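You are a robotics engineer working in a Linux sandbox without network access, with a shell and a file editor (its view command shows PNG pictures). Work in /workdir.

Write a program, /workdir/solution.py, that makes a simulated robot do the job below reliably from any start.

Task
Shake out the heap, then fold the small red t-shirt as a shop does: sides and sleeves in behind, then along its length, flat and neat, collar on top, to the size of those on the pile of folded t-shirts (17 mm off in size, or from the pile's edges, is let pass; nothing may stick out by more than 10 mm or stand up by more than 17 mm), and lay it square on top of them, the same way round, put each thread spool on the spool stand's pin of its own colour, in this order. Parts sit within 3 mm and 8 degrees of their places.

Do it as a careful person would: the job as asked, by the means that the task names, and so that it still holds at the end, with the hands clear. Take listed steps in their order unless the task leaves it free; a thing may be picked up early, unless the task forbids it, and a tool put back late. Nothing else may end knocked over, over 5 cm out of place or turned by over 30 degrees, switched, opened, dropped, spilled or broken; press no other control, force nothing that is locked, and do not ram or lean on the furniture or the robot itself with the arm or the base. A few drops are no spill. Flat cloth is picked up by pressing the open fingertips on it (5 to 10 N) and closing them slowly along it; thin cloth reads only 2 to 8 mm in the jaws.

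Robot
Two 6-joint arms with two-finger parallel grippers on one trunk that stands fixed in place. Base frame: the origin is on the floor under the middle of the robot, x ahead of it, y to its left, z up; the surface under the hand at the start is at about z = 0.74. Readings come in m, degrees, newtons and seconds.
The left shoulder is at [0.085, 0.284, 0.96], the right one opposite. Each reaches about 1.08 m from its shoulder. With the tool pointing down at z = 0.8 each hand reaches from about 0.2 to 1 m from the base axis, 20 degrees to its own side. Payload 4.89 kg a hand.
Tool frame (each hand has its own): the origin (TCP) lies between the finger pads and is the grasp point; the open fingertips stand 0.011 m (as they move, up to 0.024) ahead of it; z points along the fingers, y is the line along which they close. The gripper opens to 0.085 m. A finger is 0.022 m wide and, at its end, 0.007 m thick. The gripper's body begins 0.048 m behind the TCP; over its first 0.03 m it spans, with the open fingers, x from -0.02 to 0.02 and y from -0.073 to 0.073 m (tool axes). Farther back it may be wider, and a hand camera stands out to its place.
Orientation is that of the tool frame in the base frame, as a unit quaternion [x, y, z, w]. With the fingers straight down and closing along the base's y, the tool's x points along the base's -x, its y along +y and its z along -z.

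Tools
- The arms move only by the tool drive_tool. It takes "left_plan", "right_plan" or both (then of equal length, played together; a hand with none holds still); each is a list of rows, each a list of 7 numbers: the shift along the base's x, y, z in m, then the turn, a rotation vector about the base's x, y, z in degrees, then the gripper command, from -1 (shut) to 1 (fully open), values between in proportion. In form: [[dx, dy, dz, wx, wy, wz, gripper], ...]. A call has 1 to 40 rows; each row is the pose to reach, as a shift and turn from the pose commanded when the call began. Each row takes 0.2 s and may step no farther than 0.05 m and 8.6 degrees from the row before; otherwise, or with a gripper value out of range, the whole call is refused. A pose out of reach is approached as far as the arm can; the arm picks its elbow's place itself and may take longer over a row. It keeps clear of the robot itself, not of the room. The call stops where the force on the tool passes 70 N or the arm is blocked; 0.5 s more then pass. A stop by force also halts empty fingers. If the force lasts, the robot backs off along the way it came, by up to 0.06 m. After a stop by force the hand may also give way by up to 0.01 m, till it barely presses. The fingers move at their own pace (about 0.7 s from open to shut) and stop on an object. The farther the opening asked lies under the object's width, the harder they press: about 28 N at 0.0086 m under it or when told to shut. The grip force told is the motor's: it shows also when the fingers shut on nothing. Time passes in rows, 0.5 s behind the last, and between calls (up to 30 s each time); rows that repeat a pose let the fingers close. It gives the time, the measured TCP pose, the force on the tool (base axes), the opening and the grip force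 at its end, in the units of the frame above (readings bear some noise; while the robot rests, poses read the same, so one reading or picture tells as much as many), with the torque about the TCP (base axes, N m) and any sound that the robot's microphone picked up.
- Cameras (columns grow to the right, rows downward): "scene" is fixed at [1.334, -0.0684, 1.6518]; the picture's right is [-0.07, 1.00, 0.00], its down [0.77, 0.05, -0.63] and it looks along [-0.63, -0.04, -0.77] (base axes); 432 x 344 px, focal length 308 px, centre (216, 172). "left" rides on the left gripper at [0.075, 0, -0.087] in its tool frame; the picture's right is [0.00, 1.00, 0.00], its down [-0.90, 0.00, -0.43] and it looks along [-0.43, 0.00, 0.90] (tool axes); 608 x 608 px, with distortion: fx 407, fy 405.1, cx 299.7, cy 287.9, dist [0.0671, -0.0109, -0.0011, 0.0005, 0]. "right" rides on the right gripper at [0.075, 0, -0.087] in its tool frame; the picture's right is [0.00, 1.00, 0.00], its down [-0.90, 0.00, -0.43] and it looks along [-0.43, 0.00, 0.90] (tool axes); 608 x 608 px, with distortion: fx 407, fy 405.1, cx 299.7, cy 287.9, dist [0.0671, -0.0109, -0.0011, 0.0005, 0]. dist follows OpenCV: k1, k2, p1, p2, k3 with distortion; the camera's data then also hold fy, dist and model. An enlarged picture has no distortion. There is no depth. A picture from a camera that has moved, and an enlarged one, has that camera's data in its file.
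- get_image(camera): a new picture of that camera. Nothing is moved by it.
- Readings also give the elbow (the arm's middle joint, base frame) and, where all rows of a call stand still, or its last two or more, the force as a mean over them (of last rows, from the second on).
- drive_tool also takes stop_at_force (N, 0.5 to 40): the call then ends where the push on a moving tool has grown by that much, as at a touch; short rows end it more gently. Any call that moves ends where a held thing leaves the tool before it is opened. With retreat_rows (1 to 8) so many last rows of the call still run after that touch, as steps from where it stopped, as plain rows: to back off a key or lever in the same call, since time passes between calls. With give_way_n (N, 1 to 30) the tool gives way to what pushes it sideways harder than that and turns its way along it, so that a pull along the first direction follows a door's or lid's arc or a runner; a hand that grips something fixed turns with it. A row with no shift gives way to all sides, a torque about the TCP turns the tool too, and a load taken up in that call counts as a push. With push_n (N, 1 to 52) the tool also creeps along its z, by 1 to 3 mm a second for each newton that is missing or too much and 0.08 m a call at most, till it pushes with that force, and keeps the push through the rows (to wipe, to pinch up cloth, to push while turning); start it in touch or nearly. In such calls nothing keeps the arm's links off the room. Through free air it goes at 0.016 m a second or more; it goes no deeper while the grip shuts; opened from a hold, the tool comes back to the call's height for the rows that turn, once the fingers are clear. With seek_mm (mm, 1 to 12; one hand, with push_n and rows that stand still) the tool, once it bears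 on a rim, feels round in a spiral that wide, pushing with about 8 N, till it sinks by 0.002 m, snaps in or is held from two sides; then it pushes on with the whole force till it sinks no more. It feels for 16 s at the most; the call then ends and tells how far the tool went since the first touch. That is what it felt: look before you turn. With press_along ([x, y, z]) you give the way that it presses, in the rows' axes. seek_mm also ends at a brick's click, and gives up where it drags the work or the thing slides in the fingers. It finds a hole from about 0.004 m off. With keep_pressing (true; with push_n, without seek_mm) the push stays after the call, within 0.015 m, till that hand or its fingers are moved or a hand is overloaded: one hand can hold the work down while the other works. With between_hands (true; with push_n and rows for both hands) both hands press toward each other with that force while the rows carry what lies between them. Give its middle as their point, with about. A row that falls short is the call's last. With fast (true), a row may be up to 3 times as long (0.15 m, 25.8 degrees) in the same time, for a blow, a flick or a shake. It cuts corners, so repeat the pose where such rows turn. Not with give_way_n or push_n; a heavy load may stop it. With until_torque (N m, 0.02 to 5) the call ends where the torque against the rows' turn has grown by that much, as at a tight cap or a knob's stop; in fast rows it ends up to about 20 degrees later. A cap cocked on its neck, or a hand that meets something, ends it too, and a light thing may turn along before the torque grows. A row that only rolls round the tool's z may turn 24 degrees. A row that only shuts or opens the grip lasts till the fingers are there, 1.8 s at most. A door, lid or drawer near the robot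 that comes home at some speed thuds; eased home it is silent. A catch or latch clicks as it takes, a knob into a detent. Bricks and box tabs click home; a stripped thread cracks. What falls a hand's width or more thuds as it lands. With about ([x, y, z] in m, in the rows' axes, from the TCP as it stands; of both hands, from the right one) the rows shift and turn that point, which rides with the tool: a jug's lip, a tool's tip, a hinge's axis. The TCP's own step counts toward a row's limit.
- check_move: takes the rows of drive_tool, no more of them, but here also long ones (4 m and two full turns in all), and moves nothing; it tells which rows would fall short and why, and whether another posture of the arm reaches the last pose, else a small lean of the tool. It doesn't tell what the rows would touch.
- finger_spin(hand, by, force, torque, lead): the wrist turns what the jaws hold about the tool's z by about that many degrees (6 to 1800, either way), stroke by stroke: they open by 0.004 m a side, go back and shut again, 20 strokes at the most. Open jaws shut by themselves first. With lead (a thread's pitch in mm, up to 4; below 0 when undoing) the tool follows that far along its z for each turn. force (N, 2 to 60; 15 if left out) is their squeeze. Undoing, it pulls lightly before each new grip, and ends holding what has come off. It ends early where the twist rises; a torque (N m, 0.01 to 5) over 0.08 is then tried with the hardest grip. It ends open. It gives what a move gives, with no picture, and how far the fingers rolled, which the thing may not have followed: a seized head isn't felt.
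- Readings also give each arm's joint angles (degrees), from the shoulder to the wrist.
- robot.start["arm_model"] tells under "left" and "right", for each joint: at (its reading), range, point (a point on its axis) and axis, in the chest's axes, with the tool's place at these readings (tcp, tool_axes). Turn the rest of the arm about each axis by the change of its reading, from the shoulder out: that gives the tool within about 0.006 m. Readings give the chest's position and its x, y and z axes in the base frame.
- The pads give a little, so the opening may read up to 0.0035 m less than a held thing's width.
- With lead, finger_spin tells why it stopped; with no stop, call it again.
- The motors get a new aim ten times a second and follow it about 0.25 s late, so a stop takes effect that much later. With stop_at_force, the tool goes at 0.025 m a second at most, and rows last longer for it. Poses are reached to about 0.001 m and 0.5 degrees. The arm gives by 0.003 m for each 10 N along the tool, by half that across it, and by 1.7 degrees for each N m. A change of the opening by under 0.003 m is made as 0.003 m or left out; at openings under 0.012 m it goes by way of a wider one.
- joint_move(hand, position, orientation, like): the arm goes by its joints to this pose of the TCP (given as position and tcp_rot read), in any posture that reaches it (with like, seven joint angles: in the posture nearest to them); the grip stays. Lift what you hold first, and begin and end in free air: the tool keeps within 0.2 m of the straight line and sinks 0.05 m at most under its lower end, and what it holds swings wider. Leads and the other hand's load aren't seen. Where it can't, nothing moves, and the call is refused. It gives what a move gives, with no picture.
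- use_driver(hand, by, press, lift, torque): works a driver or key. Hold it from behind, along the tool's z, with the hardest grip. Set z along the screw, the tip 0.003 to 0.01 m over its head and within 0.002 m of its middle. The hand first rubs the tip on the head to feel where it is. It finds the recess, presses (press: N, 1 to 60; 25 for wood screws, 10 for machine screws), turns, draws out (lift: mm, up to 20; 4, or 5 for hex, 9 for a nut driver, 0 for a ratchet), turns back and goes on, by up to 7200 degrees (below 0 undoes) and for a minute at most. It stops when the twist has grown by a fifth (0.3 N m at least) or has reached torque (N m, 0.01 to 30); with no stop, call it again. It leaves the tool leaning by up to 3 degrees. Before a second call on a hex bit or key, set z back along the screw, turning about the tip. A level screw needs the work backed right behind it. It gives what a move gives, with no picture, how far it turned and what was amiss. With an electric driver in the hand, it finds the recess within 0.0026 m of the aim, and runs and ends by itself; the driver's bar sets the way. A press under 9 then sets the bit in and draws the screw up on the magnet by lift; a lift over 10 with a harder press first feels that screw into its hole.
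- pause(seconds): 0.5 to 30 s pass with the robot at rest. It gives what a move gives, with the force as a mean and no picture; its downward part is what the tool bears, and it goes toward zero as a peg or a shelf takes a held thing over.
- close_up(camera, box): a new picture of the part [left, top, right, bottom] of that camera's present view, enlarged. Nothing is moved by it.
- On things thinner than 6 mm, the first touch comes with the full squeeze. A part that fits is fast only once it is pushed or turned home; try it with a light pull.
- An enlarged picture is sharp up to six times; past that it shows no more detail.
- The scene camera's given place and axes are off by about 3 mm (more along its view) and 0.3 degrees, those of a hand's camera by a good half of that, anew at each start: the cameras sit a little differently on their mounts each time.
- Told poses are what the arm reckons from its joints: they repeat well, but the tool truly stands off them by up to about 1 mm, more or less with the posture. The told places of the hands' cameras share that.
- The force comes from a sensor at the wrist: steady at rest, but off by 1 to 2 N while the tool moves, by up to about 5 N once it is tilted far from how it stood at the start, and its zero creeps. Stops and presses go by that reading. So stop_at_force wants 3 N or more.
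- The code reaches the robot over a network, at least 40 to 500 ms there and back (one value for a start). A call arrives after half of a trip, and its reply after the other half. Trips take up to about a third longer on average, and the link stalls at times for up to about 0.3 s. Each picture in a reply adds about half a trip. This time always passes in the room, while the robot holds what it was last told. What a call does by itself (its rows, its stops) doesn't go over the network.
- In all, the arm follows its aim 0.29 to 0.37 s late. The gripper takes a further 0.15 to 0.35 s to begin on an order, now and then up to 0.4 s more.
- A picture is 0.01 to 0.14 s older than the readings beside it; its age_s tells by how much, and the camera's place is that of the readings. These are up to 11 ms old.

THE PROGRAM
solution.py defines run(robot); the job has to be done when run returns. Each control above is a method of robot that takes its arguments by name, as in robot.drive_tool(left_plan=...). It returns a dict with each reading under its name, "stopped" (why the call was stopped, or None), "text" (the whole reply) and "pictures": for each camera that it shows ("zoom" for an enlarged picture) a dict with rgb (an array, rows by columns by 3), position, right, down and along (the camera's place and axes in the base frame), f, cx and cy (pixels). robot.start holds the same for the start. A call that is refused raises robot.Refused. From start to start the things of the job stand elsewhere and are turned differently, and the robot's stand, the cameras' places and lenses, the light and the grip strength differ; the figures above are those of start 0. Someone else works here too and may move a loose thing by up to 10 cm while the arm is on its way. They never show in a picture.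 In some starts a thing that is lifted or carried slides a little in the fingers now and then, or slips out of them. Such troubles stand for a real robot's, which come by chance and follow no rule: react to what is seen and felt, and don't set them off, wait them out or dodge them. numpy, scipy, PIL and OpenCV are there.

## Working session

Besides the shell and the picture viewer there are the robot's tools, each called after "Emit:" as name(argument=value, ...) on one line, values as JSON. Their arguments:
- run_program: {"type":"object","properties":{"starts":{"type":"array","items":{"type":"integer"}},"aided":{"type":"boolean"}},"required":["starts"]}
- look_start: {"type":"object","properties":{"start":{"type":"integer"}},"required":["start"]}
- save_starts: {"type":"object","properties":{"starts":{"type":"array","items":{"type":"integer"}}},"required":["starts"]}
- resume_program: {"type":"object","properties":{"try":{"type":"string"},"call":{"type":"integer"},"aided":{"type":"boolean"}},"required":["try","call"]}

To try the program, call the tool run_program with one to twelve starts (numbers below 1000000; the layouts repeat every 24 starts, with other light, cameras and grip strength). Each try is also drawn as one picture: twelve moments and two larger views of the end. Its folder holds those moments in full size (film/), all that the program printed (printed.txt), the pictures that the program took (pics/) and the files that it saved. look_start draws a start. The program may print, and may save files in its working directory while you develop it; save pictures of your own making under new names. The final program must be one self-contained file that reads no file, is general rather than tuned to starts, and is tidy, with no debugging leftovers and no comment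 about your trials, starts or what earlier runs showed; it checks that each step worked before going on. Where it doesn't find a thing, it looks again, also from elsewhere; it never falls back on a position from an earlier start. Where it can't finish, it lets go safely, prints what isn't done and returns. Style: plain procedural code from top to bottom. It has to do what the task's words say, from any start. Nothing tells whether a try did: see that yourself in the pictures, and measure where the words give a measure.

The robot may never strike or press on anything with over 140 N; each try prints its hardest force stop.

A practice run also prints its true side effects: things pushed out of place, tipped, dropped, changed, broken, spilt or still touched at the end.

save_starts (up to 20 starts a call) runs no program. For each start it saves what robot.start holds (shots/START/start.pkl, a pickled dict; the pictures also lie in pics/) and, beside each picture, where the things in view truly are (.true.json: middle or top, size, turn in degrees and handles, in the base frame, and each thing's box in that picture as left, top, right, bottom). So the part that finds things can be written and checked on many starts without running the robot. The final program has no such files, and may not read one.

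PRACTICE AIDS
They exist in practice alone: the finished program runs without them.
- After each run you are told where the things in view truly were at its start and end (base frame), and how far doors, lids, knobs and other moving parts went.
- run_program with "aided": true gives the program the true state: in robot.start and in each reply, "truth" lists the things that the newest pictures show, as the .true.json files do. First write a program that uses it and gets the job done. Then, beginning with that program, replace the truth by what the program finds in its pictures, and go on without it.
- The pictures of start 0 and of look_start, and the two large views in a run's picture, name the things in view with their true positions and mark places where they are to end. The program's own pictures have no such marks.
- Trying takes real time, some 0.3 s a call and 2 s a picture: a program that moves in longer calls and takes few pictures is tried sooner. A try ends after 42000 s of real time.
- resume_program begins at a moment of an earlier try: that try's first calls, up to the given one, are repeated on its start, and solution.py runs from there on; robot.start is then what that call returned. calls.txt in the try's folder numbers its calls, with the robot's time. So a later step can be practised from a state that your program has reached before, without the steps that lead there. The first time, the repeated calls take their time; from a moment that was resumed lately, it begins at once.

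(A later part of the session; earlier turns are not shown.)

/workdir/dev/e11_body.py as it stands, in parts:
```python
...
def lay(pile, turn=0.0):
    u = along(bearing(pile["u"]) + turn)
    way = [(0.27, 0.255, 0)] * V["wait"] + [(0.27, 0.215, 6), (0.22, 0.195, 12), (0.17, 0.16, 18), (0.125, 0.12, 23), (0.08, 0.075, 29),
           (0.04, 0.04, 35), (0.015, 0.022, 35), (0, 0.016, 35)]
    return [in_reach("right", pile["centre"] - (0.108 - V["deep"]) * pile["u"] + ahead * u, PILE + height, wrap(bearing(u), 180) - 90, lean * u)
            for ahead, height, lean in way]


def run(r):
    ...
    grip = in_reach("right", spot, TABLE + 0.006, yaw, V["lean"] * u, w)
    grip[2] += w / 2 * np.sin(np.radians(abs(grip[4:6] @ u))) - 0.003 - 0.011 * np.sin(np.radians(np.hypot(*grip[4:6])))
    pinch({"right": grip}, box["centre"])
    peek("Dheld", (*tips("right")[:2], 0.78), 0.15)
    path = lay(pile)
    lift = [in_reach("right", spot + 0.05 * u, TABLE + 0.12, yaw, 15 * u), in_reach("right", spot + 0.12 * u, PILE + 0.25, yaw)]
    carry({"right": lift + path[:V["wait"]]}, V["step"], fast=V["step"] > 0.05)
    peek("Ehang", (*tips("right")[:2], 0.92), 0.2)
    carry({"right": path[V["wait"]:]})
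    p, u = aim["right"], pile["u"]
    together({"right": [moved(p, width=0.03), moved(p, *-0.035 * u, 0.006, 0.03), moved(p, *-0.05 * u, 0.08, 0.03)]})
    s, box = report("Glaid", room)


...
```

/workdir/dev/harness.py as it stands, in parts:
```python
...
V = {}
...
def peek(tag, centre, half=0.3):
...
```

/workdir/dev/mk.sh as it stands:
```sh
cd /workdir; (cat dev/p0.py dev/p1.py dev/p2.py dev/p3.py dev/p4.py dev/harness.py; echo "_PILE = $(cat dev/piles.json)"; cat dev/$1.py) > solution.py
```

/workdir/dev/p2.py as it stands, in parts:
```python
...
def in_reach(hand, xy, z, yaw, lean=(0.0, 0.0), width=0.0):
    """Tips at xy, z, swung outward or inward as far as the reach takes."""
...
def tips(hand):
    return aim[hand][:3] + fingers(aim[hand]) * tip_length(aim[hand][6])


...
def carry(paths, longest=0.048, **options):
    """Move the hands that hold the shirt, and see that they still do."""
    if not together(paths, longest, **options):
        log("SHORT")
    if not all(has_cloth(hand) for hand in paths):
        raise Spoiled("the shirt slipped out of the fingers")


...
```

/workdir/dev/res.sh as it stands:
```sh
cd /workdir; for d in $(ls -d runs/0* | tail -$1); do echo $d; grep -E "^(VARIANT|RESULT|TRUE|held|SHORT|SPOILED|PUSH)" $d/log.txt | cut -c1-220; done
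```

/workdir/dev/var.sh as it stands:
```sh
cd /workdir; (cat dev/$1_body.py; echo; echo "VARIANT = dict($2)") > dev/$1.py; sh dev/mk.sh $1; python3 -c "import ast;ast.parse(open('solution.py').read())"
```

View /workdir/view/m.png

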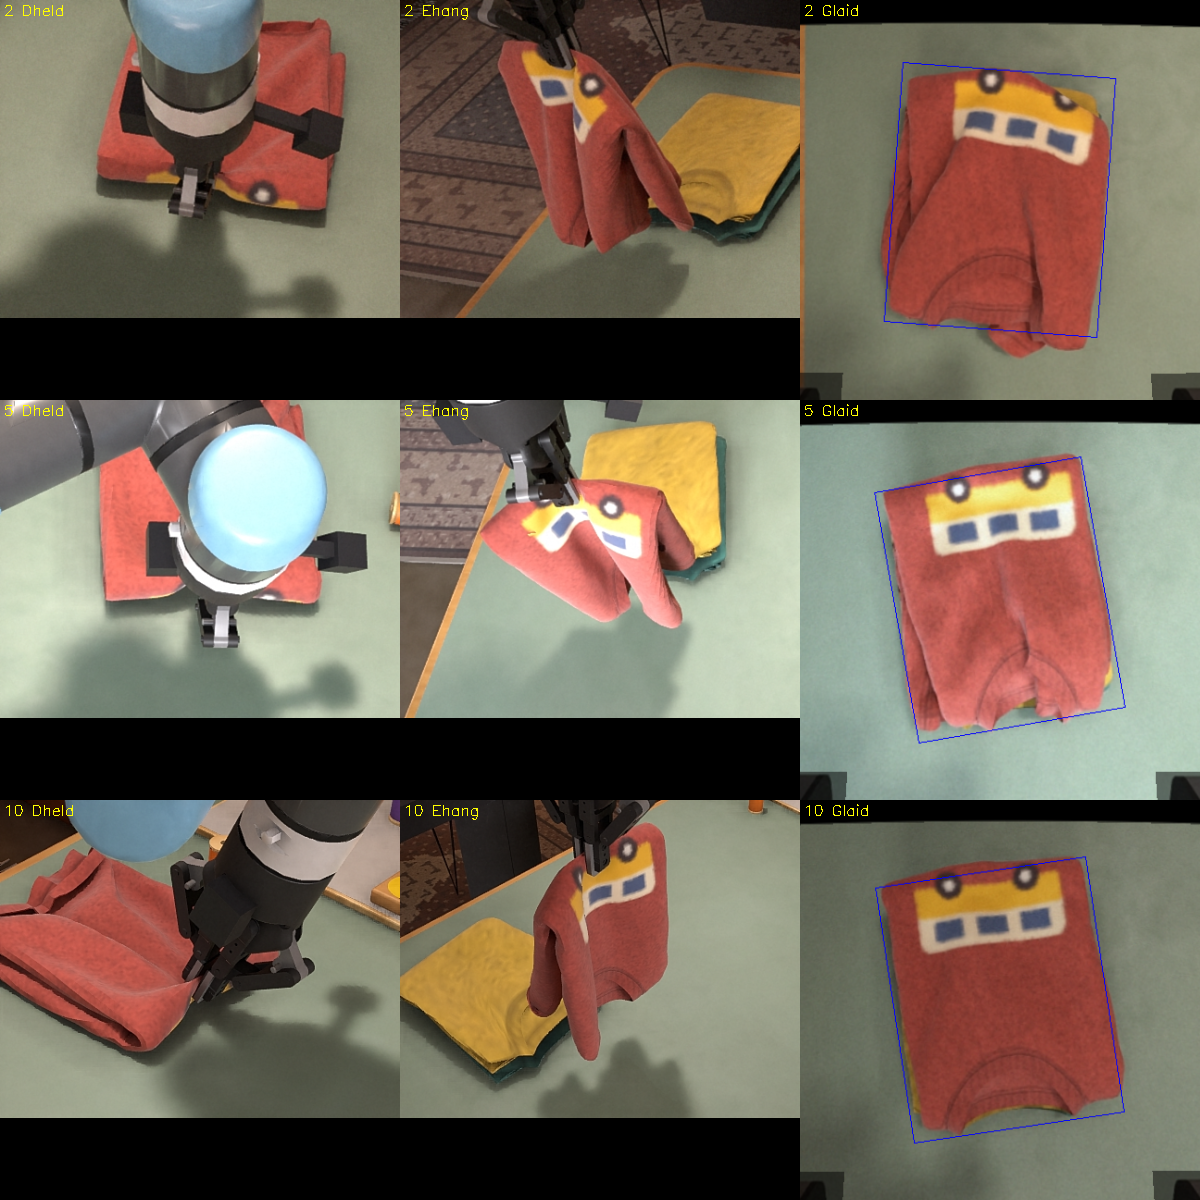

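```bash
cd /workdir; ls runs/012_start2/ | tr '\n' ' '; python3 dev/grid.py 012 Cpacket,Ehang,Glaid 9 215 1; grep -h "^held" runs/012_start*/log.txt | grep -v left | tr '\n' ' '
```

```text
calls.txt film.png k_1dragged.png k_3laid.png k_4flat.png k_7spots-1.png k_7spots1.png k_8one.png k_Astrip.png k_Cpacket.png k_Ehang.png k_Glaid.png k_Hpatted.png k_Iend.png k_Jfixed.png log.txt printed.txt solution.py held {'right': (0.0023, 3.3)} held {'right': (0.0036, 3.1)} held {'right': (0.0029, 2.8)} held {'right': (0.0075, 1.5)} held {'right': (0.0057, 0.9)} held {'right': (0.002, 1.8)} held {'right': (0.0043, 5.4)} held {'right': (0.0024, 4.5)} held {'right': (0.0084, 1.4)} held {'right': (0.006, 1.5)} held {'right': (0.0023, 3.5)} held {'right': (0.0032, 2.8)} held {'right': (0.0029, 2.5)} held {'right': (0.0065, 1.9)} held {'right': (0.0023, 4.1)} held {'right': (0.0055, 3.1)} held {'right': (0.0023, 2.7)} held {'right': (0.0059, 0.6)} held {'right': (0.0024, 6.7)} held {'right': (0.0043, 3.7)} held {'right': (0.0024, 4.7)} held {'right': (0.006, 0.6)} held {'right': (0.0091, 4.2)} held {'right': (0.003, 5.7)} held {'right': (0.0042, 6.3)} held {'right': (0.0042, 7.2)} held {'right': (0.0053, 2.3)} held {'right': (0.0013, 2.7)} held {'right': (0.004, 2.5)} held {'right': (0.0027, 2.0)} held {'right': (0.0215, 0.0)} held {'right': (0.0065, -0.2)} held {'right': (0.004, 0.9)} held {'right': (0.0019, 3.4)} held {'right': (0.0041, 4.5)} held {'right': (0.0033, 5.2)} held {'right': (0.0063, 2.3)} held {'right': (0.0048, 1.4)} held {'right': (0.002, 7.1)} held {'right': (0.0064, 5.3)} held {'right': (0.0055, 4.0)} held {'right': (0.0081, 3.5)} held {'right': (0.0093, 1.2)} held {'right': (0.0025, 2.4)} held {'right': (0.0035, 3.1)} held {'right': (0.004, 4.6)} held {'right': (0.008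, 1.4)} held {'right': (0.0024, 4.3)} held {'right': (0.0024, 5.0)} held {'right': (0.0021, 3.1)} held {'right': (0.0063, 1.3)} held {'right': (0.0024, 4.3)} held {'right': (0.0052, 2.9)} held {'right': (0.0024, 3.1)} held {'right': (0.0076, 1.8)} 
```

View /workdir/view/m.png

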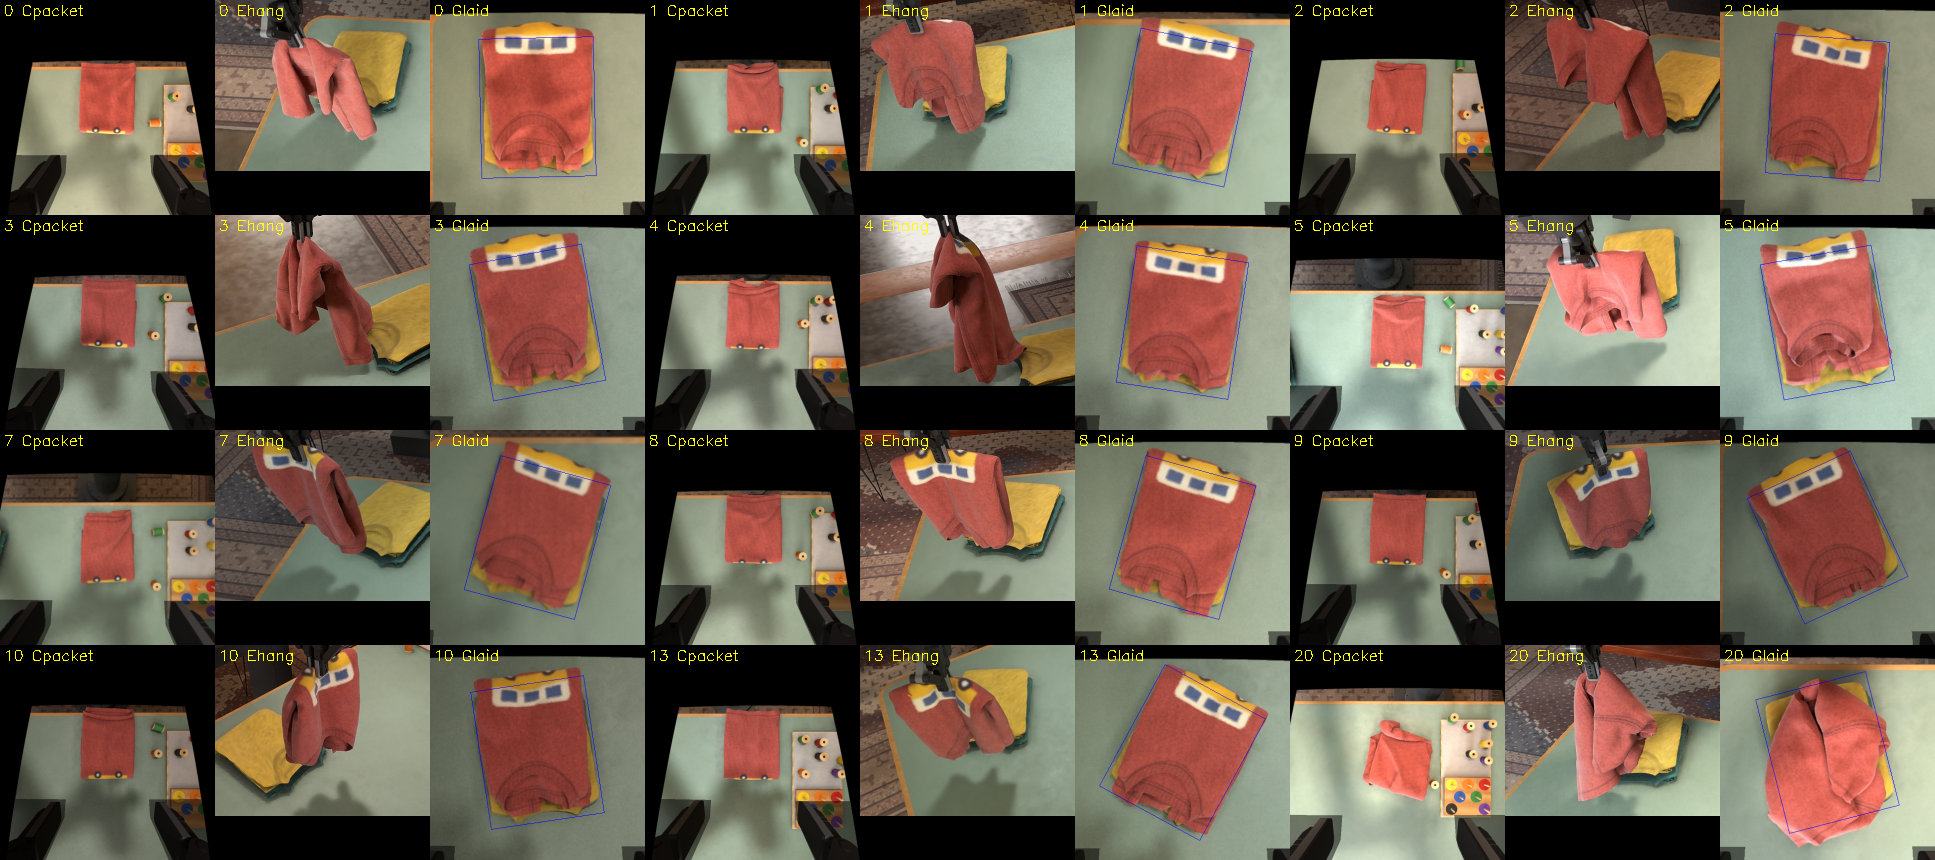

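```bash
cd /workdir; sh dev/var.sh e11 "deep=0.03, open=0.055, lean=22, wait=2, step=0.048"
```

```text
(no output)
```

Emit:
resume_program(try="013_start2", call=81, aided=true)

```text
start 2: the program ran to its end; ended at 221 s after 17 calls; force stops 0; side effects: none; picture: runs/017_start2/film.png
truly, at the start (base frame, m): small red t-shirt middle [0.798, -0.351, 0.772], its own corners (two of the hem, then the upper outer ends) [[0.724, -0.322, 0.741], [0.794, -0.345, 0.741], [0.803, -0.461, 0.741], [0.78, -0.258, 0.741]], the middle of its top edge [0.866, -0.406, 0.745], 20% lying open; red thread spool middle [0.346, 0.407, 0.767], turned -92.0 degrees; orange thread spool middle [0.477, 0.334, 0.767], turned 90.0 degrees; yellow thread spool middle [0.423, 0.446, 0.767], turned 90.0 degrees; green thread spool middle [0.311, 0.328, 0.752], turned -89.0 degrees; blue thread spool middle [0.345, 0.495, 0.752], turned 12.0 degrees; purple thread spool middle [0.477, 0.446, 0.767], turned 90.0 degrees; black thread spool middle [0.455, 0.378, 0.767], turned 111.0 degrees; spool stand middle [0.597, 0.39, 0.77], turned -90.0 degrees; grey sewing board middle [0.505, 0.39, 0.744], turned -90.0 degrees
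truly, at the end (base frame, m): small red t-shirt middle [0.516, -0.367, 0.798], its own corners (two of the hem, then the upper outer ends) [[0.625, -0.342, 0.764], [0.575, -0.423, 0.792], [0.474, -0.376, 0.791], [0.66, -0.317, 0.745]], the middle of its top edge [0.607, -0.396, 0.775], 26% lying open; red thread spool middle [0.346, 0.407, 0.767], turned -92.0 degrees; orange thread spool middle [0.477, 0.334, 0.767], turned 90.0 degrees; yellow thread spool middle [0.423, 0.446, 0.767], turned 90.0 degrees; green thread spool middle [0.311, 0.328, 0.752], turned -89.0 degrees; blue thread spool middle [0.345, 0.495, 0.752], turned 12.0 degrees; purple thread spool middle [0.477, 0.446, 0.767], turned 90.0 degrees; black thread spool middle [0.455, 0.378, 0.767], turned 111.0 degrees; folded t-shirt middle [0.492, -0.361, 0.771], turned -95.0 degrees; grey sewing board middle [0.505, 0.39, 0.744], turned -90.0 degrees; spool stand middle [0.597, 0.39, 0.77], turned -90.0 degrees; folded t-shirt middle [0.502, -0.363, 0.75], turned -98.0 degrees
```

Emit:
resume_program(try="013_start5", call=81, aided=true)

```text
start 5: the program ran to its end; ended at 234 s after 17 calls; force stops 0; side effects: none; picture: runs/018_start5/film.png
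truly, at the start (base frame, m): small red t-shirt middle [0.797, -0.331, 0.772], its own corners (two of the hem, then the upper outer ends) [[0.72, -0.311, 0.741], [0.791, -0.326, 0.741], [0.814, -0.44, 0.741], [0.767, -0.241, 0.741]], the middle of its top edge [0.87, -0.378, 0.745], 21% lying open; red thread spool middle [0.341, 0.349, 0.767], turned 38.0 degrees; orange thread spool middle [0.475, 0.268, 0.752], turned -11.0 degrees; yellow thread spool middle [0.423, 0.446, 0.767], turned 90.0 degrees; green thread spool middle [0.316, 0.28, 0.752], turned 130.0 degrees; blue thread spool middle [0.345, 0.465, 0.767], turned -18.0 degrees; purple thread spool middle [0.477, 0.446, 0.767], turned 90.0 degrees; black thread spool middle [0.423, 0.39, 0.767], turned 90.0 degrees; spool stand middle [0.597, 0.39, 0.77], turned -90.0 degrees; grey sewing board middle [0.505, 0.39, 0.744], turned -90.0 degrees; folded t-shirt middle [0.52, -0.34, 0.771], turned -81.0 degrees; folded t-shirt middle [0.531, -0.329, 0.75], turned -84.0 degrees
truly, at the end (base frame, m): small red t-shirt middle [0.51, -0.336, 0.801], its own corners (two of the hem, then the upper outer ends) [[0.587, -0.3, 0.785], [0.612, -0.352, 0.797], [0.486, -0.274, 0.792], [0.54, -0.357, 0.817]], the middle of its top edge [0.631, -0.33, 0.782], 23% lying open; red thread spool middle [0.341, 0.349, 0.767], turned 38.0 degrees; orange thread spool middle [0.475, 0.268, 0.752], turned -11.0 degrees; yellow thread spool middle [0.423, 0.446, 0.767], turned 90.0 degrees; green thread spool middle [0.316, 0.28, 0.752], turned 130.0 degrees; blue thread spool middle [0.345, 0.465, 0.767], turned -18.0 degrees; purple thread spool middle [0.477, 0.446, 0.767], turned 90.0 degrees; black thread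 spool middle [0.423, 0.39, 0.767], turned 90.0 degrees; folded t-shirt middle [0.52, -0.34, 0.771], turned -81.0 degrees; grey sewing board middle [0.505, 0.39, 0.744], turned -90.0 degrees; folded t-shirt middle [0.531, -0.329, 0.75], turned -84.0 degrees; spool stand middle [0.597, 0.39, 0.77], turned -90.0 degrees
```

```bash
cd /workdir; sh dev/res.sh 2; python3 dev/grid.py 017,018 Dheld,Ehang,Glaid 3 400
```

```text
runs/017_start2
VARIANT 2 {'deep': 0.03, 'open': 0.055, 'lean': 22, 'wait': 2, 'step': 0.048}
held {'right': (0.0065, 0.5)}
RESULT Glaid off [25.   0.  11.2] size [262. 191.]
TRUE Glaid top 53 neck (118, -27) corners [(-82, -83), (-80, 27), (124, -75), (158, 66)] hem [(132, 28), (88, -56)]
runs/018_start5
VARIANT 5 {'deep': 0.03, 'open': 0.055, 'lean': 22, 'wait': 2, 'step': 0.048}
held {'right': (0.0087, 2.7)}
RESULT Glaid off [13.9  5.9  2.8] size [230. 169.]
TRUE Glaid top 66 neck (113, -10) corners [(-96, 78), (-83, -68), (109, -66), (131, 47)] hem [(74, 28), (90, -28)]
```

View /workdir/view/m.png

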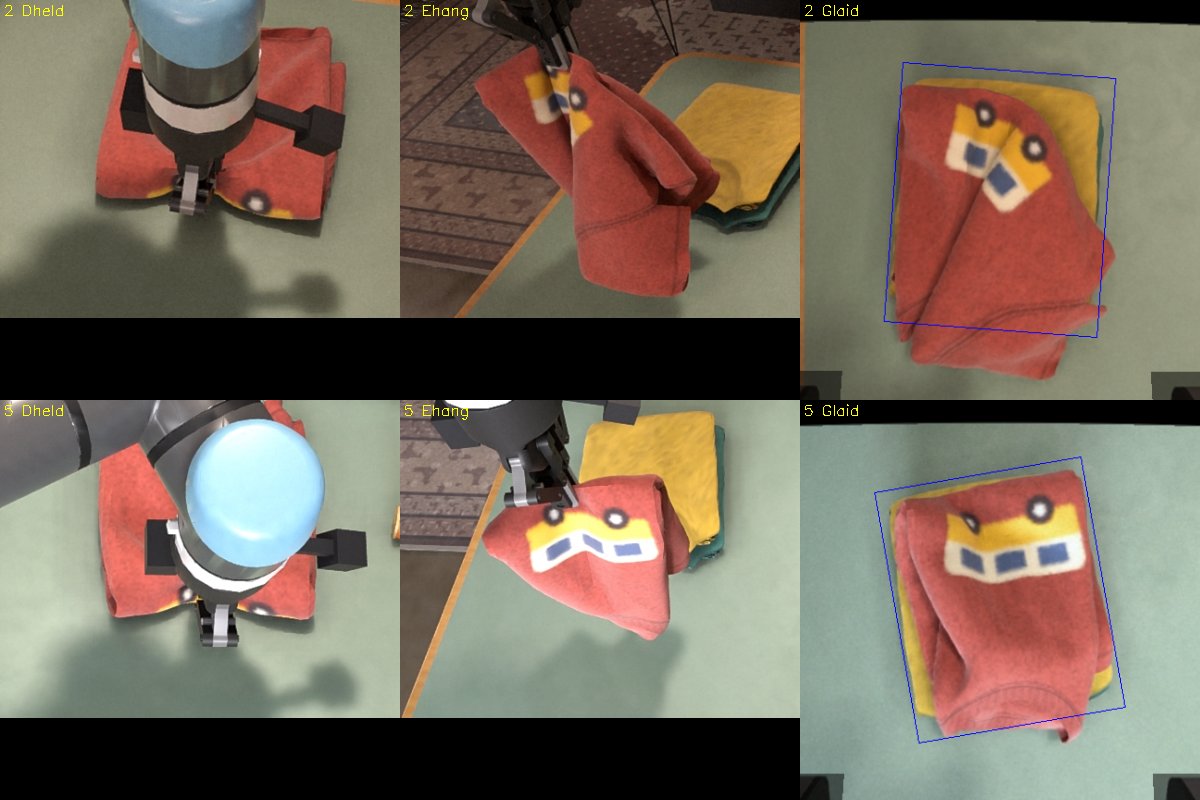

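```bash
cd /workdir; cat dev/e9.py; diff <(grep -A22 "^def fold_length" runs/012_start7/solution.py) <(grep -A22 "^def fold_length" dev/p2.py); grep -hE "^(packet|RESULT|TRUE)" runs/012_start{0,2,7,8,9,10,13}/log.txt | cut -c1-200
```

```text
def report(tag, room):
    pile = room["stack"]
    s = look_at_shirt(room, room["pile"], 0.44, PILE + 0.012)
    box = block(s["edge"], pile["u"])
    d = box["centre"] - pile["centre"]
    t = true_shirt()
    log("RESULT", tag, "off", np.round([d @ pile["u"] * 1000, d @ pile["v"] * 1000, wrap(bearing(box["u"]) - bearing(pile["u"]))], 1), "size", np.round([box["length"] * 1000, box["width"] * 1000]), "top", round((t["top_z"] - PILE) * 1000), "print", round(s["print"], 4))
    v = top_view(s["pic"], pile["centre"], 0.17, PILE + 0.012, 0.0008)
    R = pile["centre"] + np.array([[a * pile["length"] / 2, b * pile["width"] / 2] for a, b in ((1, 1), (1, -1), (-1, -1), (-1, 1))]) @ np.array([pile["u"], pile["v"]])
    v["rgb"] = v["rgb"].copy()
    cv2.polylines(v["rgb"], [((R - v["origin"]) / v["res"])[:, ::-1].astype(np.int32)], True, (0, 0, 255))
    keep(tag, v)
    return s, box


def run(r):
    setup(r)
    L = layout(r)
    k = [0, 1, 2, 3, 4, 5, 7, 8, 9, 10, 13, 20].index(L)
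    V.update(deep=[0.013, 0.017][k % 2], open=[0.04, 0.045][k % 2], short=[0.0, 0.008][k // 2 % 2], pat=[0.012, 0.016, 0.008][k % 3], fix=["relay", "slide"][k // 6])
    log("layout", L, V)
    room = survey()
    log("room", room)
    shirt = lay_flat(room, shake_out(room, drag_out(room)))
    keep("4flat", shirt)
    shape = measure(shirt)
    if (shape["cuff"]["left"] - shape["collar"]) @ shape["v"] < 0.222:
        log("FREE SLEEVES")
        shirt = free_sleeves(room, shirt)
    pile = room["stack"]
    shirt = fold_side(room, shirt, "left", pile["width"])
    shirt = draw_left(room, shirt)
    strip = fold_side(room, shirt, "right", pile["width"])
    look_at_pile(room)
    pile = room["stack"]
    packet, u = fold_length(room, strip, pile["length"])
    box = block(packet["edge"], -u)
    keep("Cpacket", packet)
    log("packet", np.round([box["length"], box["width"], wrap(bearing(box["u"]) - bearing(-u)), packet["area"], packet["print"], true_shirt()["top_z"] - TABLE], 4))
    take_by_fold(packet, box, TABLE)
    lay_on_pile(pile)
    s, box = report("Glaid", room)
    pat(box, PILE, V["pat"])
    s, box = report("Hpatted", room)
    peek("Iend", (*pile["centre"], 0.79), 0.2)
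    if V["fix"] == "relay":
        take_by_fold(s, box, PILE)
        lay_on_pile(pile)
    else:
        p = in_reach("right", box["centre"], PILE + 0.012, bearing(box["u"]) - 90, width=OPEN)
        move({"right": moved(p, dz=0.06)})
        move({"right": p})
        q = moved(p, *(0.008 * pile["u"] + 0.008 * pile["v"]))
        q[3] += 4
        move({"right": q}, rows=4)
        move({"right": moved(q, dz=0.06)})
    report("Jfixed", room)
1,2c1,2
< def fold_length(room, strip, length):
<     """Fold the hem up towards the collar."""
---
> def fold_length(room, strip):
>     """Fold the hem up to the shoulders."""
5,7c5,8
<     log("strip", np.round([shape["length"], shape["width"], bearing(u), bearing(shape["across"]) - 90, strip["area"], strip["print"]], 4))
<     starts = {hand: shape["hem"][hand] - SIDE[hand] * 0.024 * v - V["deep"] * u for hand in HANDS}
<     ends = {hand: p - (2 * ((p - collar) @ u - length) + 0.008) * u for hand, p in starts.items()}
---
>     log("strip", np.round([shape["length"], shape["width"], bearing(u), bearing(shape["across"]) - 90, strip["area"]], 4))
>     starts = {hand: shape["hem"][hand] - SIDE[hand] * 0.024 * v - 0.015 * u for hand in HANDS}
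>     span = max((p - collar) @ u for p in starts.values()) - V["hem"]
>     ends = {hand: p - span * u for hand, p in starts.items()}
11c12
<         grips[hand] = reaching(hand, starts[hand], TABLE + 0.0015, bearing(u) - 90 * SIDE[hand], V["open"])
---
>         grips[hand] = reaching(hand, starts[hand], TABLE + 0.0015, bearing(u) - 90 * SIDE[hand], 0.042)
13c14
<             grips[hand] = tips_at(starts[hand], TABLE + 0.0005, grips[hand][3], -SIDE[hand] * 12 * v, V["open"])
---
>             grips[hand] = tips_at(starts[hand], TABLE + 0.0005, grips[hand][3], -SIDE[hand] * 12 * v, 0.042)
18c19
<     return look_at_shirt(room, collar + (length / 2 + 0.01) * u, 0.42, TABLE + 0.012), u
---
>     return look_at_shirt(room, collar + 0.12 * u, 0.42, TABLE + 0.012), u
23d23
< def take_by_fold(packet, box, floor):
packet [ 0.2308  0.1874 -0.1761  0.0406  0.      0.036 ]
RESULT Glaid off [-15.3  -4.6  -4.9] size [228. 181.] top 37 print 0.0
RESULT Hpatted off [-13.2   4.1   1.2] size [234. 177.] top 33 print 0.0
RESULT Jfixed off [ 26.5 -12.1  -8.2] size [288. 192.] top 51 print 0.0
packet [ 0.236   0.1851 -3.3733  0.0405  0.      0.047 ]
RESULT Glaid off [-9.  -0.7  4.2] size [254. 186.] top 41 print 0.0
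RESULT Hpatted off [-10.6  -0.2   5.1] size [257. 188.] top 36 print 0.0
RESULT Jfixed off [14.6 -3.1 -0.2] size [282. 187.] top 46 print 0.0
packet [0.2441 0.1792 2.3215 0.0389 0.     0.039 ]
RESULT Glaid off [-18.5  -3.2  -1.1] size [233. 176.] top 39 print 0.0
RESULT Hpatted off [-19.   -3.9  -0.5] size [236. 179.] top 33 print 0.0
RESULT Jfixed off [-17.7  -2.2  -0.2] size [236. 178.] top 33 print 0.0
packet [ 0.2356  0.1935 -0.9054  0.0429  0.      0.036 ]
RESULT Glaid off [-7.1  4.1  5.2] size [249. 192.] top 41 print 0.0
RESULT Hpatted off [-8.1  3.4  5.9] size [252. 193.] top 32 print 0.0
RESULT Jfixed off [-7.8  4.7  6.4] size [252. 193.] top 33 print 0.0
packet [ 0.2318  0.1835 -1.2188  0.0391  0.      0.037 ]
RESULT Glaid off [-15.4  -8.3  -8.3] size [233. 187.] top 38 print 0.0
RESULT Hpatted off [-15.1  -5.7  -7.2] size [233. 185.] top 32 print 0.0
RESULT Jfixed off [-14.1  -3.5  -7. ] size [233. 186.] top 32 print 0.0
packet [ 0.2295  0.1813 -0.5508  0.0381  0.      0.036 ]
RESULT Glaid off [-17.5  -5.4  -4.8] size [228. 173.] top 41 print 0.0
RESULT Hpatted off [-18.   -4.6  -4.2] size [228. 177.] top 32 print 0.0
RESULT Jfixed off [-17.4  -3.1  -3.7] size [227. 175.] top 36 print 0.0
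packet [0.2252 0.1904 1.0632 0.0407 0.     0.04  ]
RESULT Glaid off [-8.3  8.7  9.2] size [236. 194.] top 43 print 0.0
RESULT Hpatted off [-8.6  8.3  9.4] size [237. 194.] top 37 print 0.0
RESULT Jfixed off [-8.4  9.   9.6] size [237. 194.] top 36 print 0.0
```

```bash
cd /workdir; python3 dev/grid.py 013 Cpacket,Ehang0,Glaid 6 320 1 1,4,9,13,20,7
```

```text
(no output)
```

View /workdir/view/m.png

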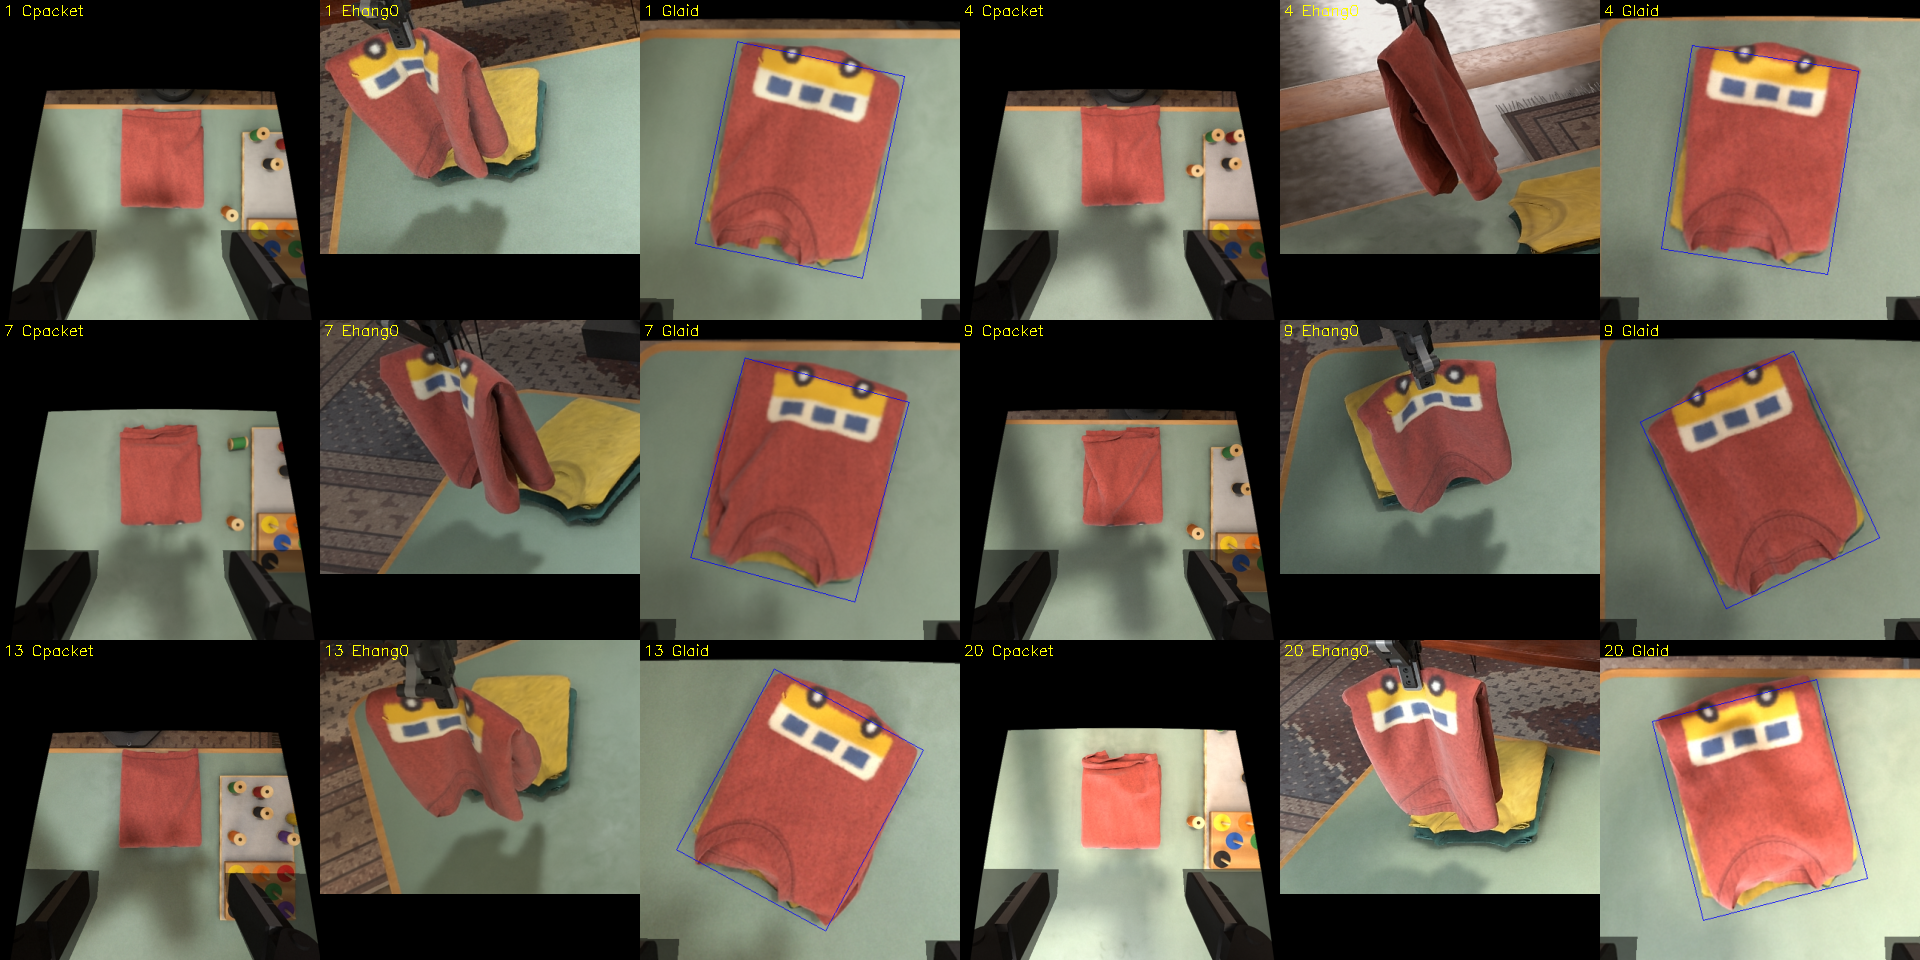

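```bash
cd /workdir; python3 - <<'E'
s=open('dev/e11_body.py').read()
s=s.replace('''    return [in_reach("right", pile["centre"] - (0.108''','''    if V.get("J"):
        A = V["J"]
        way = [(A, 0.22, 0)] * V["wait"] + [(A, 0.175, 8), (A - 0.05, 0.145, 15), (A - 0.1, 0.11, 22), (A - 0.15, 0.075, 30), (A - 0.2, 0.045, 38), (A - 0.25, 0.03, 40), (0.1, 0.025, 40), (0, 0.018, 38)]
    return [in_reach("right", pile["centre"] - (0.108''')
s=s.replace('''    carry({"right": path[V["wait"]:]})
''','''    if V.get("J"):
        carry({"right": path[V["wait"]:-3]})
        peek("Fdrag", (*(tips("right")[:2] + 0.08 * pile["u"]), 0.78), 0.2)
        carry({"right": path[-3:]})
    else:
        carry({"right": path[V["wait"]:]})
''')
open('dev/e11_body.py','w').write(s)
E
sh dev/var.sh e11 "deep=0.012, open=0.055, lean=22, wait=2, step=0.048, J=0.48"
```

```text
(no output)
```

Emit:
resume_program(try="013_start2", call=81, aided=true)

```text
start 2: the program ran to its end; ended at 223 s after 19 calls; force stops 0; side effects: none; picture: runs/019_start2/film.png
truly, at the start (base frame, m): small red t-shirt middle [0.798, -0.351, 0.772], its own corners (two of the hem, then the upper outer ends) [[0.724, -0.322, 0.741], [0.794, -0.345, 0.741], [0.803, -0.461, 0.741], [0.78, -0.258, 0.741]], the middle of its top edge [0.866, -0.406, 0.745], 20% lying open; red thread spool middle [0.346, 0.407, 0.767], turned -92.0 degrees; orange thread spool middle [0.477, 0.334, 0.767], turned 90.0 degrees; yellow thread spool middle [0.423, 0.446, 0.767], turned 90.0 degrees; green thread spool middle [0.311, 0.328, 0.752], turned -89.0 degrees; blue thread spool middle [0.345, 0.495, 0.752], turned 12.0 degrees; purple thread spool middle [0.477, 0.446, 0.767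], turned 90.0 degrees; black thread spool middle [0.455, 0.378, 0.767], turned 111.0 degrees; spool stand middle [0.597, 0.39, 0.77], turned -90.0 degrees; grey sewing board middle [0.505, 0.39, 0.744], turned -90.0 degrees
truly, at the end (base frame, m): small red t-shirt middle [0.497, -0.368, 0.794], its own corners (two of the hem, then the upper outer ends) [[0.618, -0.303, 0.769], [0.557, -0.434, 0.774], [0.505, -0.392, 0.796], [0.551, -0.421, 0.793]], the middle of its top edge [0.579, -0.377, 0.776], 22% lying open; red thread spool middle [0.346, 0.407, 0.767], turned -92.0 degrees; orange thread spool middle [0.477, 0.334, 0.767], turned 90.0 degrees; yellow thread spool middle [0.423, 0.446, 0.767], turned 90.0 degrees; green thread spool middle [0.311, 0.328, 0.752], turned -89.0 degrees; blue thread spool middle [0.345, 0.495, 0.752], turned 12.0 degrees; purple thread spool middle [0.477, 0.446, 0.767], turned 90.0 degrees; black thread spool middle [0.455, 0.378, 0.767], turned 111.0 degrees; grey sewing board middle [0.505, 0.39, 0.744], turned -90.0 degrees; spool stand middle [0.597, 0.39, 0.77], turned -90.0 degrees; folded t-shirt middle [0.492, -0.364, 0.75], turned -100.0 degrees; folded t-shirt middle [0.398, -0.34, 0.771], turned -107.0 degrees
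```

Emit:
resume_program(try="013_start5", call=81, aided=true)

```text
start 5: the program ran to its end; ended at 235 s after 19 calls; force stops 0; side effects: none; picture: runs/020_start5/film.png
truly, at the start (base frame, m): small red t-shirt middle [0.797, -0.331, 0.772], its own corners (two of the hem, then the upper outer ends) [[0.72, -0.311, 0.741], [0.791, -0.326, 0.741], [0.814, -0.44, 0.741], [0.767, -0.241, 0.741]], the middle of its top edge [0.87, -0.378, 0.745], 21% lying open; red thread spool middle [0.341, 0.349, 0.767], turned 38.0 degrees; orange thread spool middle [0.475, 0.268, 0.752], turned -11.0 degrees; yellow thread spool middle [0.423, 0.446, 0.767], turned 90.0 degrees; green thread spool middle [0.316, 0.28, 0.752], turned 130.0 degrees; blue thread spool middle [0.345, 0.465, 0.767], turned -18.0 degrees; purple thread spool middle [0.477, 0.446, 0.767], turned 90.0 degrees; black thread spool middle [0.423, 0.39, 0.767], turned 90.0 degrees; spool stand middle [0.597, 0.39, 0.77], turned -90.0 degrees; grey sewing board middle [0.505, 0.39, 0.744], turned -90.0 degrees; folded t-shirt middle [0.52, -0.34, 0.771], turned -81.0 degrees; folded t-shirt middle [0.531, -0.329, 0.75], turned -84.0 degrees
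truly, at the end (base frame, m): small red t-shirt middle [0.502, -0.337, 0.795], its own corners (two of the hem, then the upper outer ends) [[0.595, -0.301, 0.791], [0.621, -0.362, 0.797], [0.512, -0.27, 0.793], [0.543, -0.387, 0.797]], the middle of its top edge [0.608, -0.323, 0.794], 25% lying open; red thread spool middle [0.341, 0.349, 0.767], turned 38.0 degrees; orange thread spool middle [0.475, 0.268, 0.752], turned -11.0 degrees; yellow thread spool middle [0.423, 0.446, 0.767], turned 90.0 degrees; green thread spool middle [0.316, 0.28, 0.752], turned 130.0 degrees; blue thread spool middle [0.345, 0.465, 0.767], turned -18.0 degrees; purple thread spool middle [0.477, 0.446, 0.767], turned 90.0 degrees; black thread spool middle [0.423, 0.39, 0.767], turned 90.0 degrees; folded t-shirt middle [0.511, -0.341, 0.771], turned -81.0 degrees; grey sewing board middle [0.505, 0.39, 0.744], turned -90.0 degrees; folded t-shirt middle [0.529, -0.329, 0.75], turned -84.0 degrees; spool stand middle [0.597, 0.39, 0.77], turned -90.0 degrees
```

```bash
cd /workdir; sh dev/res.sh 2; python3 dev/grid.py $(ls runs | tail -2 | cut -c1-3 | paste -sd,) Dheld,Ehang,Fdrag,Glaid 4 400
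```

```text
runs/019_start2
VARIANT 2 {'deep': 0.012, 'open': 0.055, 'lean': 22, 'wait': 2, 'step': 0.048, 'J': 0.48}
held {'right': (0.0041, -0.6)}
RESULT Glaid off [ 11.3 -12.   -0.2] size [219. 178.]
TRUE Glaid top 44 neck (89, -10) corners [(-78, -84), (-57, 80), (76, -96), (118, 71)] hem [(122, 67), (71, -69)]
runs/020_start5
VARIANT 5 {'deep': 0.012, 'open': 0.055, 'lean': 22, 'wait': 2, 'step': 0.048, 'J': 0.48}
held {'right': (0.0055, 0.6)}
RESULT Glaid off [-8.3  4.4 -4.2] size [231. 186.]
TRUE Glaid top 37 neck (91, 1) corners [(-119, 80), (-110, -80), (89, 89), (96, -71)] hem [(82, 25), (97, -39)]
```

View /workdir/view/m.png

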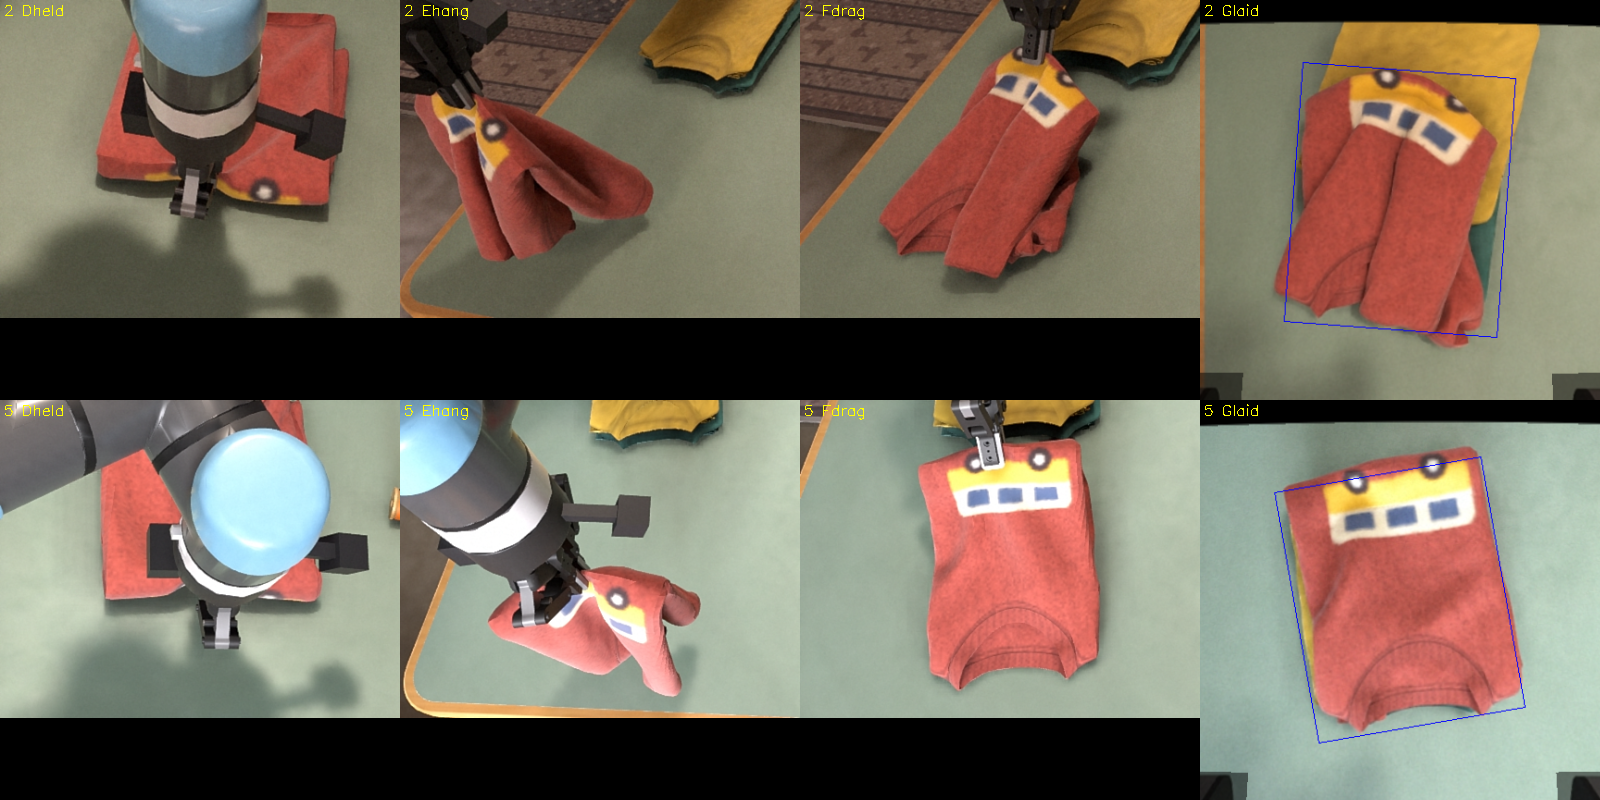

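```bash
cd /workdir; python3 dev/grid.py 013 Astrip 5 380 0.75 1,2,4,5,7,9,10,13,20; for s in 1 4 13 9 20 2 5 7 10; do echo $s $(grep -A4 "^packet" runs/013_start$s/log.txt | grep -E "^(packet|held)" | cut -c1-70) $(grep "^strip" runs/013_start$s/log.txt); done
```

```text
1 packet [ 0.225 0.1883 -0.0808 0.0404 0.033 ] held {'right': (0.0041, 0.3)} strip [ 0.4453 0.1836 -0.7149 -0.6661 0.0785]
4 packet [0.2257 0.1873 2.1715 0.0396 0.034 ] held {'right': (0.0041, 0.6)} strip [ 0.448 0.179 -0. 3.4163 0.0766]
13 packet [0.2279 0.185 0.6373 0.0392 0.037 ] held {'right': (0.0039, 0.4)} strip [ 0.4473 0.1792 -0.5972 -0. 0.0773]
9 packet [0.2223 0.1835 0.8737 0.0378 0.049 ] held {'right': (0.0044, 0.9)} strip [ 0.4472 0.178 -1.0224 0.9704 0.0759]
20 packet [ 0.2205 0.1792 -0.3583 0.0373 0.037 ] held {'right': (0.0046, 1.4)} strip [ 0.4469 0.1763 -0.4865 -1.6846 0.0754]
2 packet [ 0.232 0.1974 -3.022 0.0414 0.035 ] held {'right': (0.0043, -1.0)} strip [ 0.4498 0.1847 0.7846 -2.0454 0.0798]
5 packet [0.2182 0.1777 0.1446 0.0371 0.039 ] held {'right': (0.0064, 0.6)} strip [0.4417 0.1736 1.3256 2.3862 0.0733]
7 packet [ 0.2252 0.1825 -0.5123 0.0391 0.036 ] held {'right': (0.004, 0.9)} strip [0.4456 0.1769 1.0199 0.9098 0.0766]
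10 packet [0.2263 0.1807 0.4977 0.0382 0.037 ] held {'right': (0.004, 0.2)} strip [0.4459 0.1781 0.6366 2.5257 0.0763]
```

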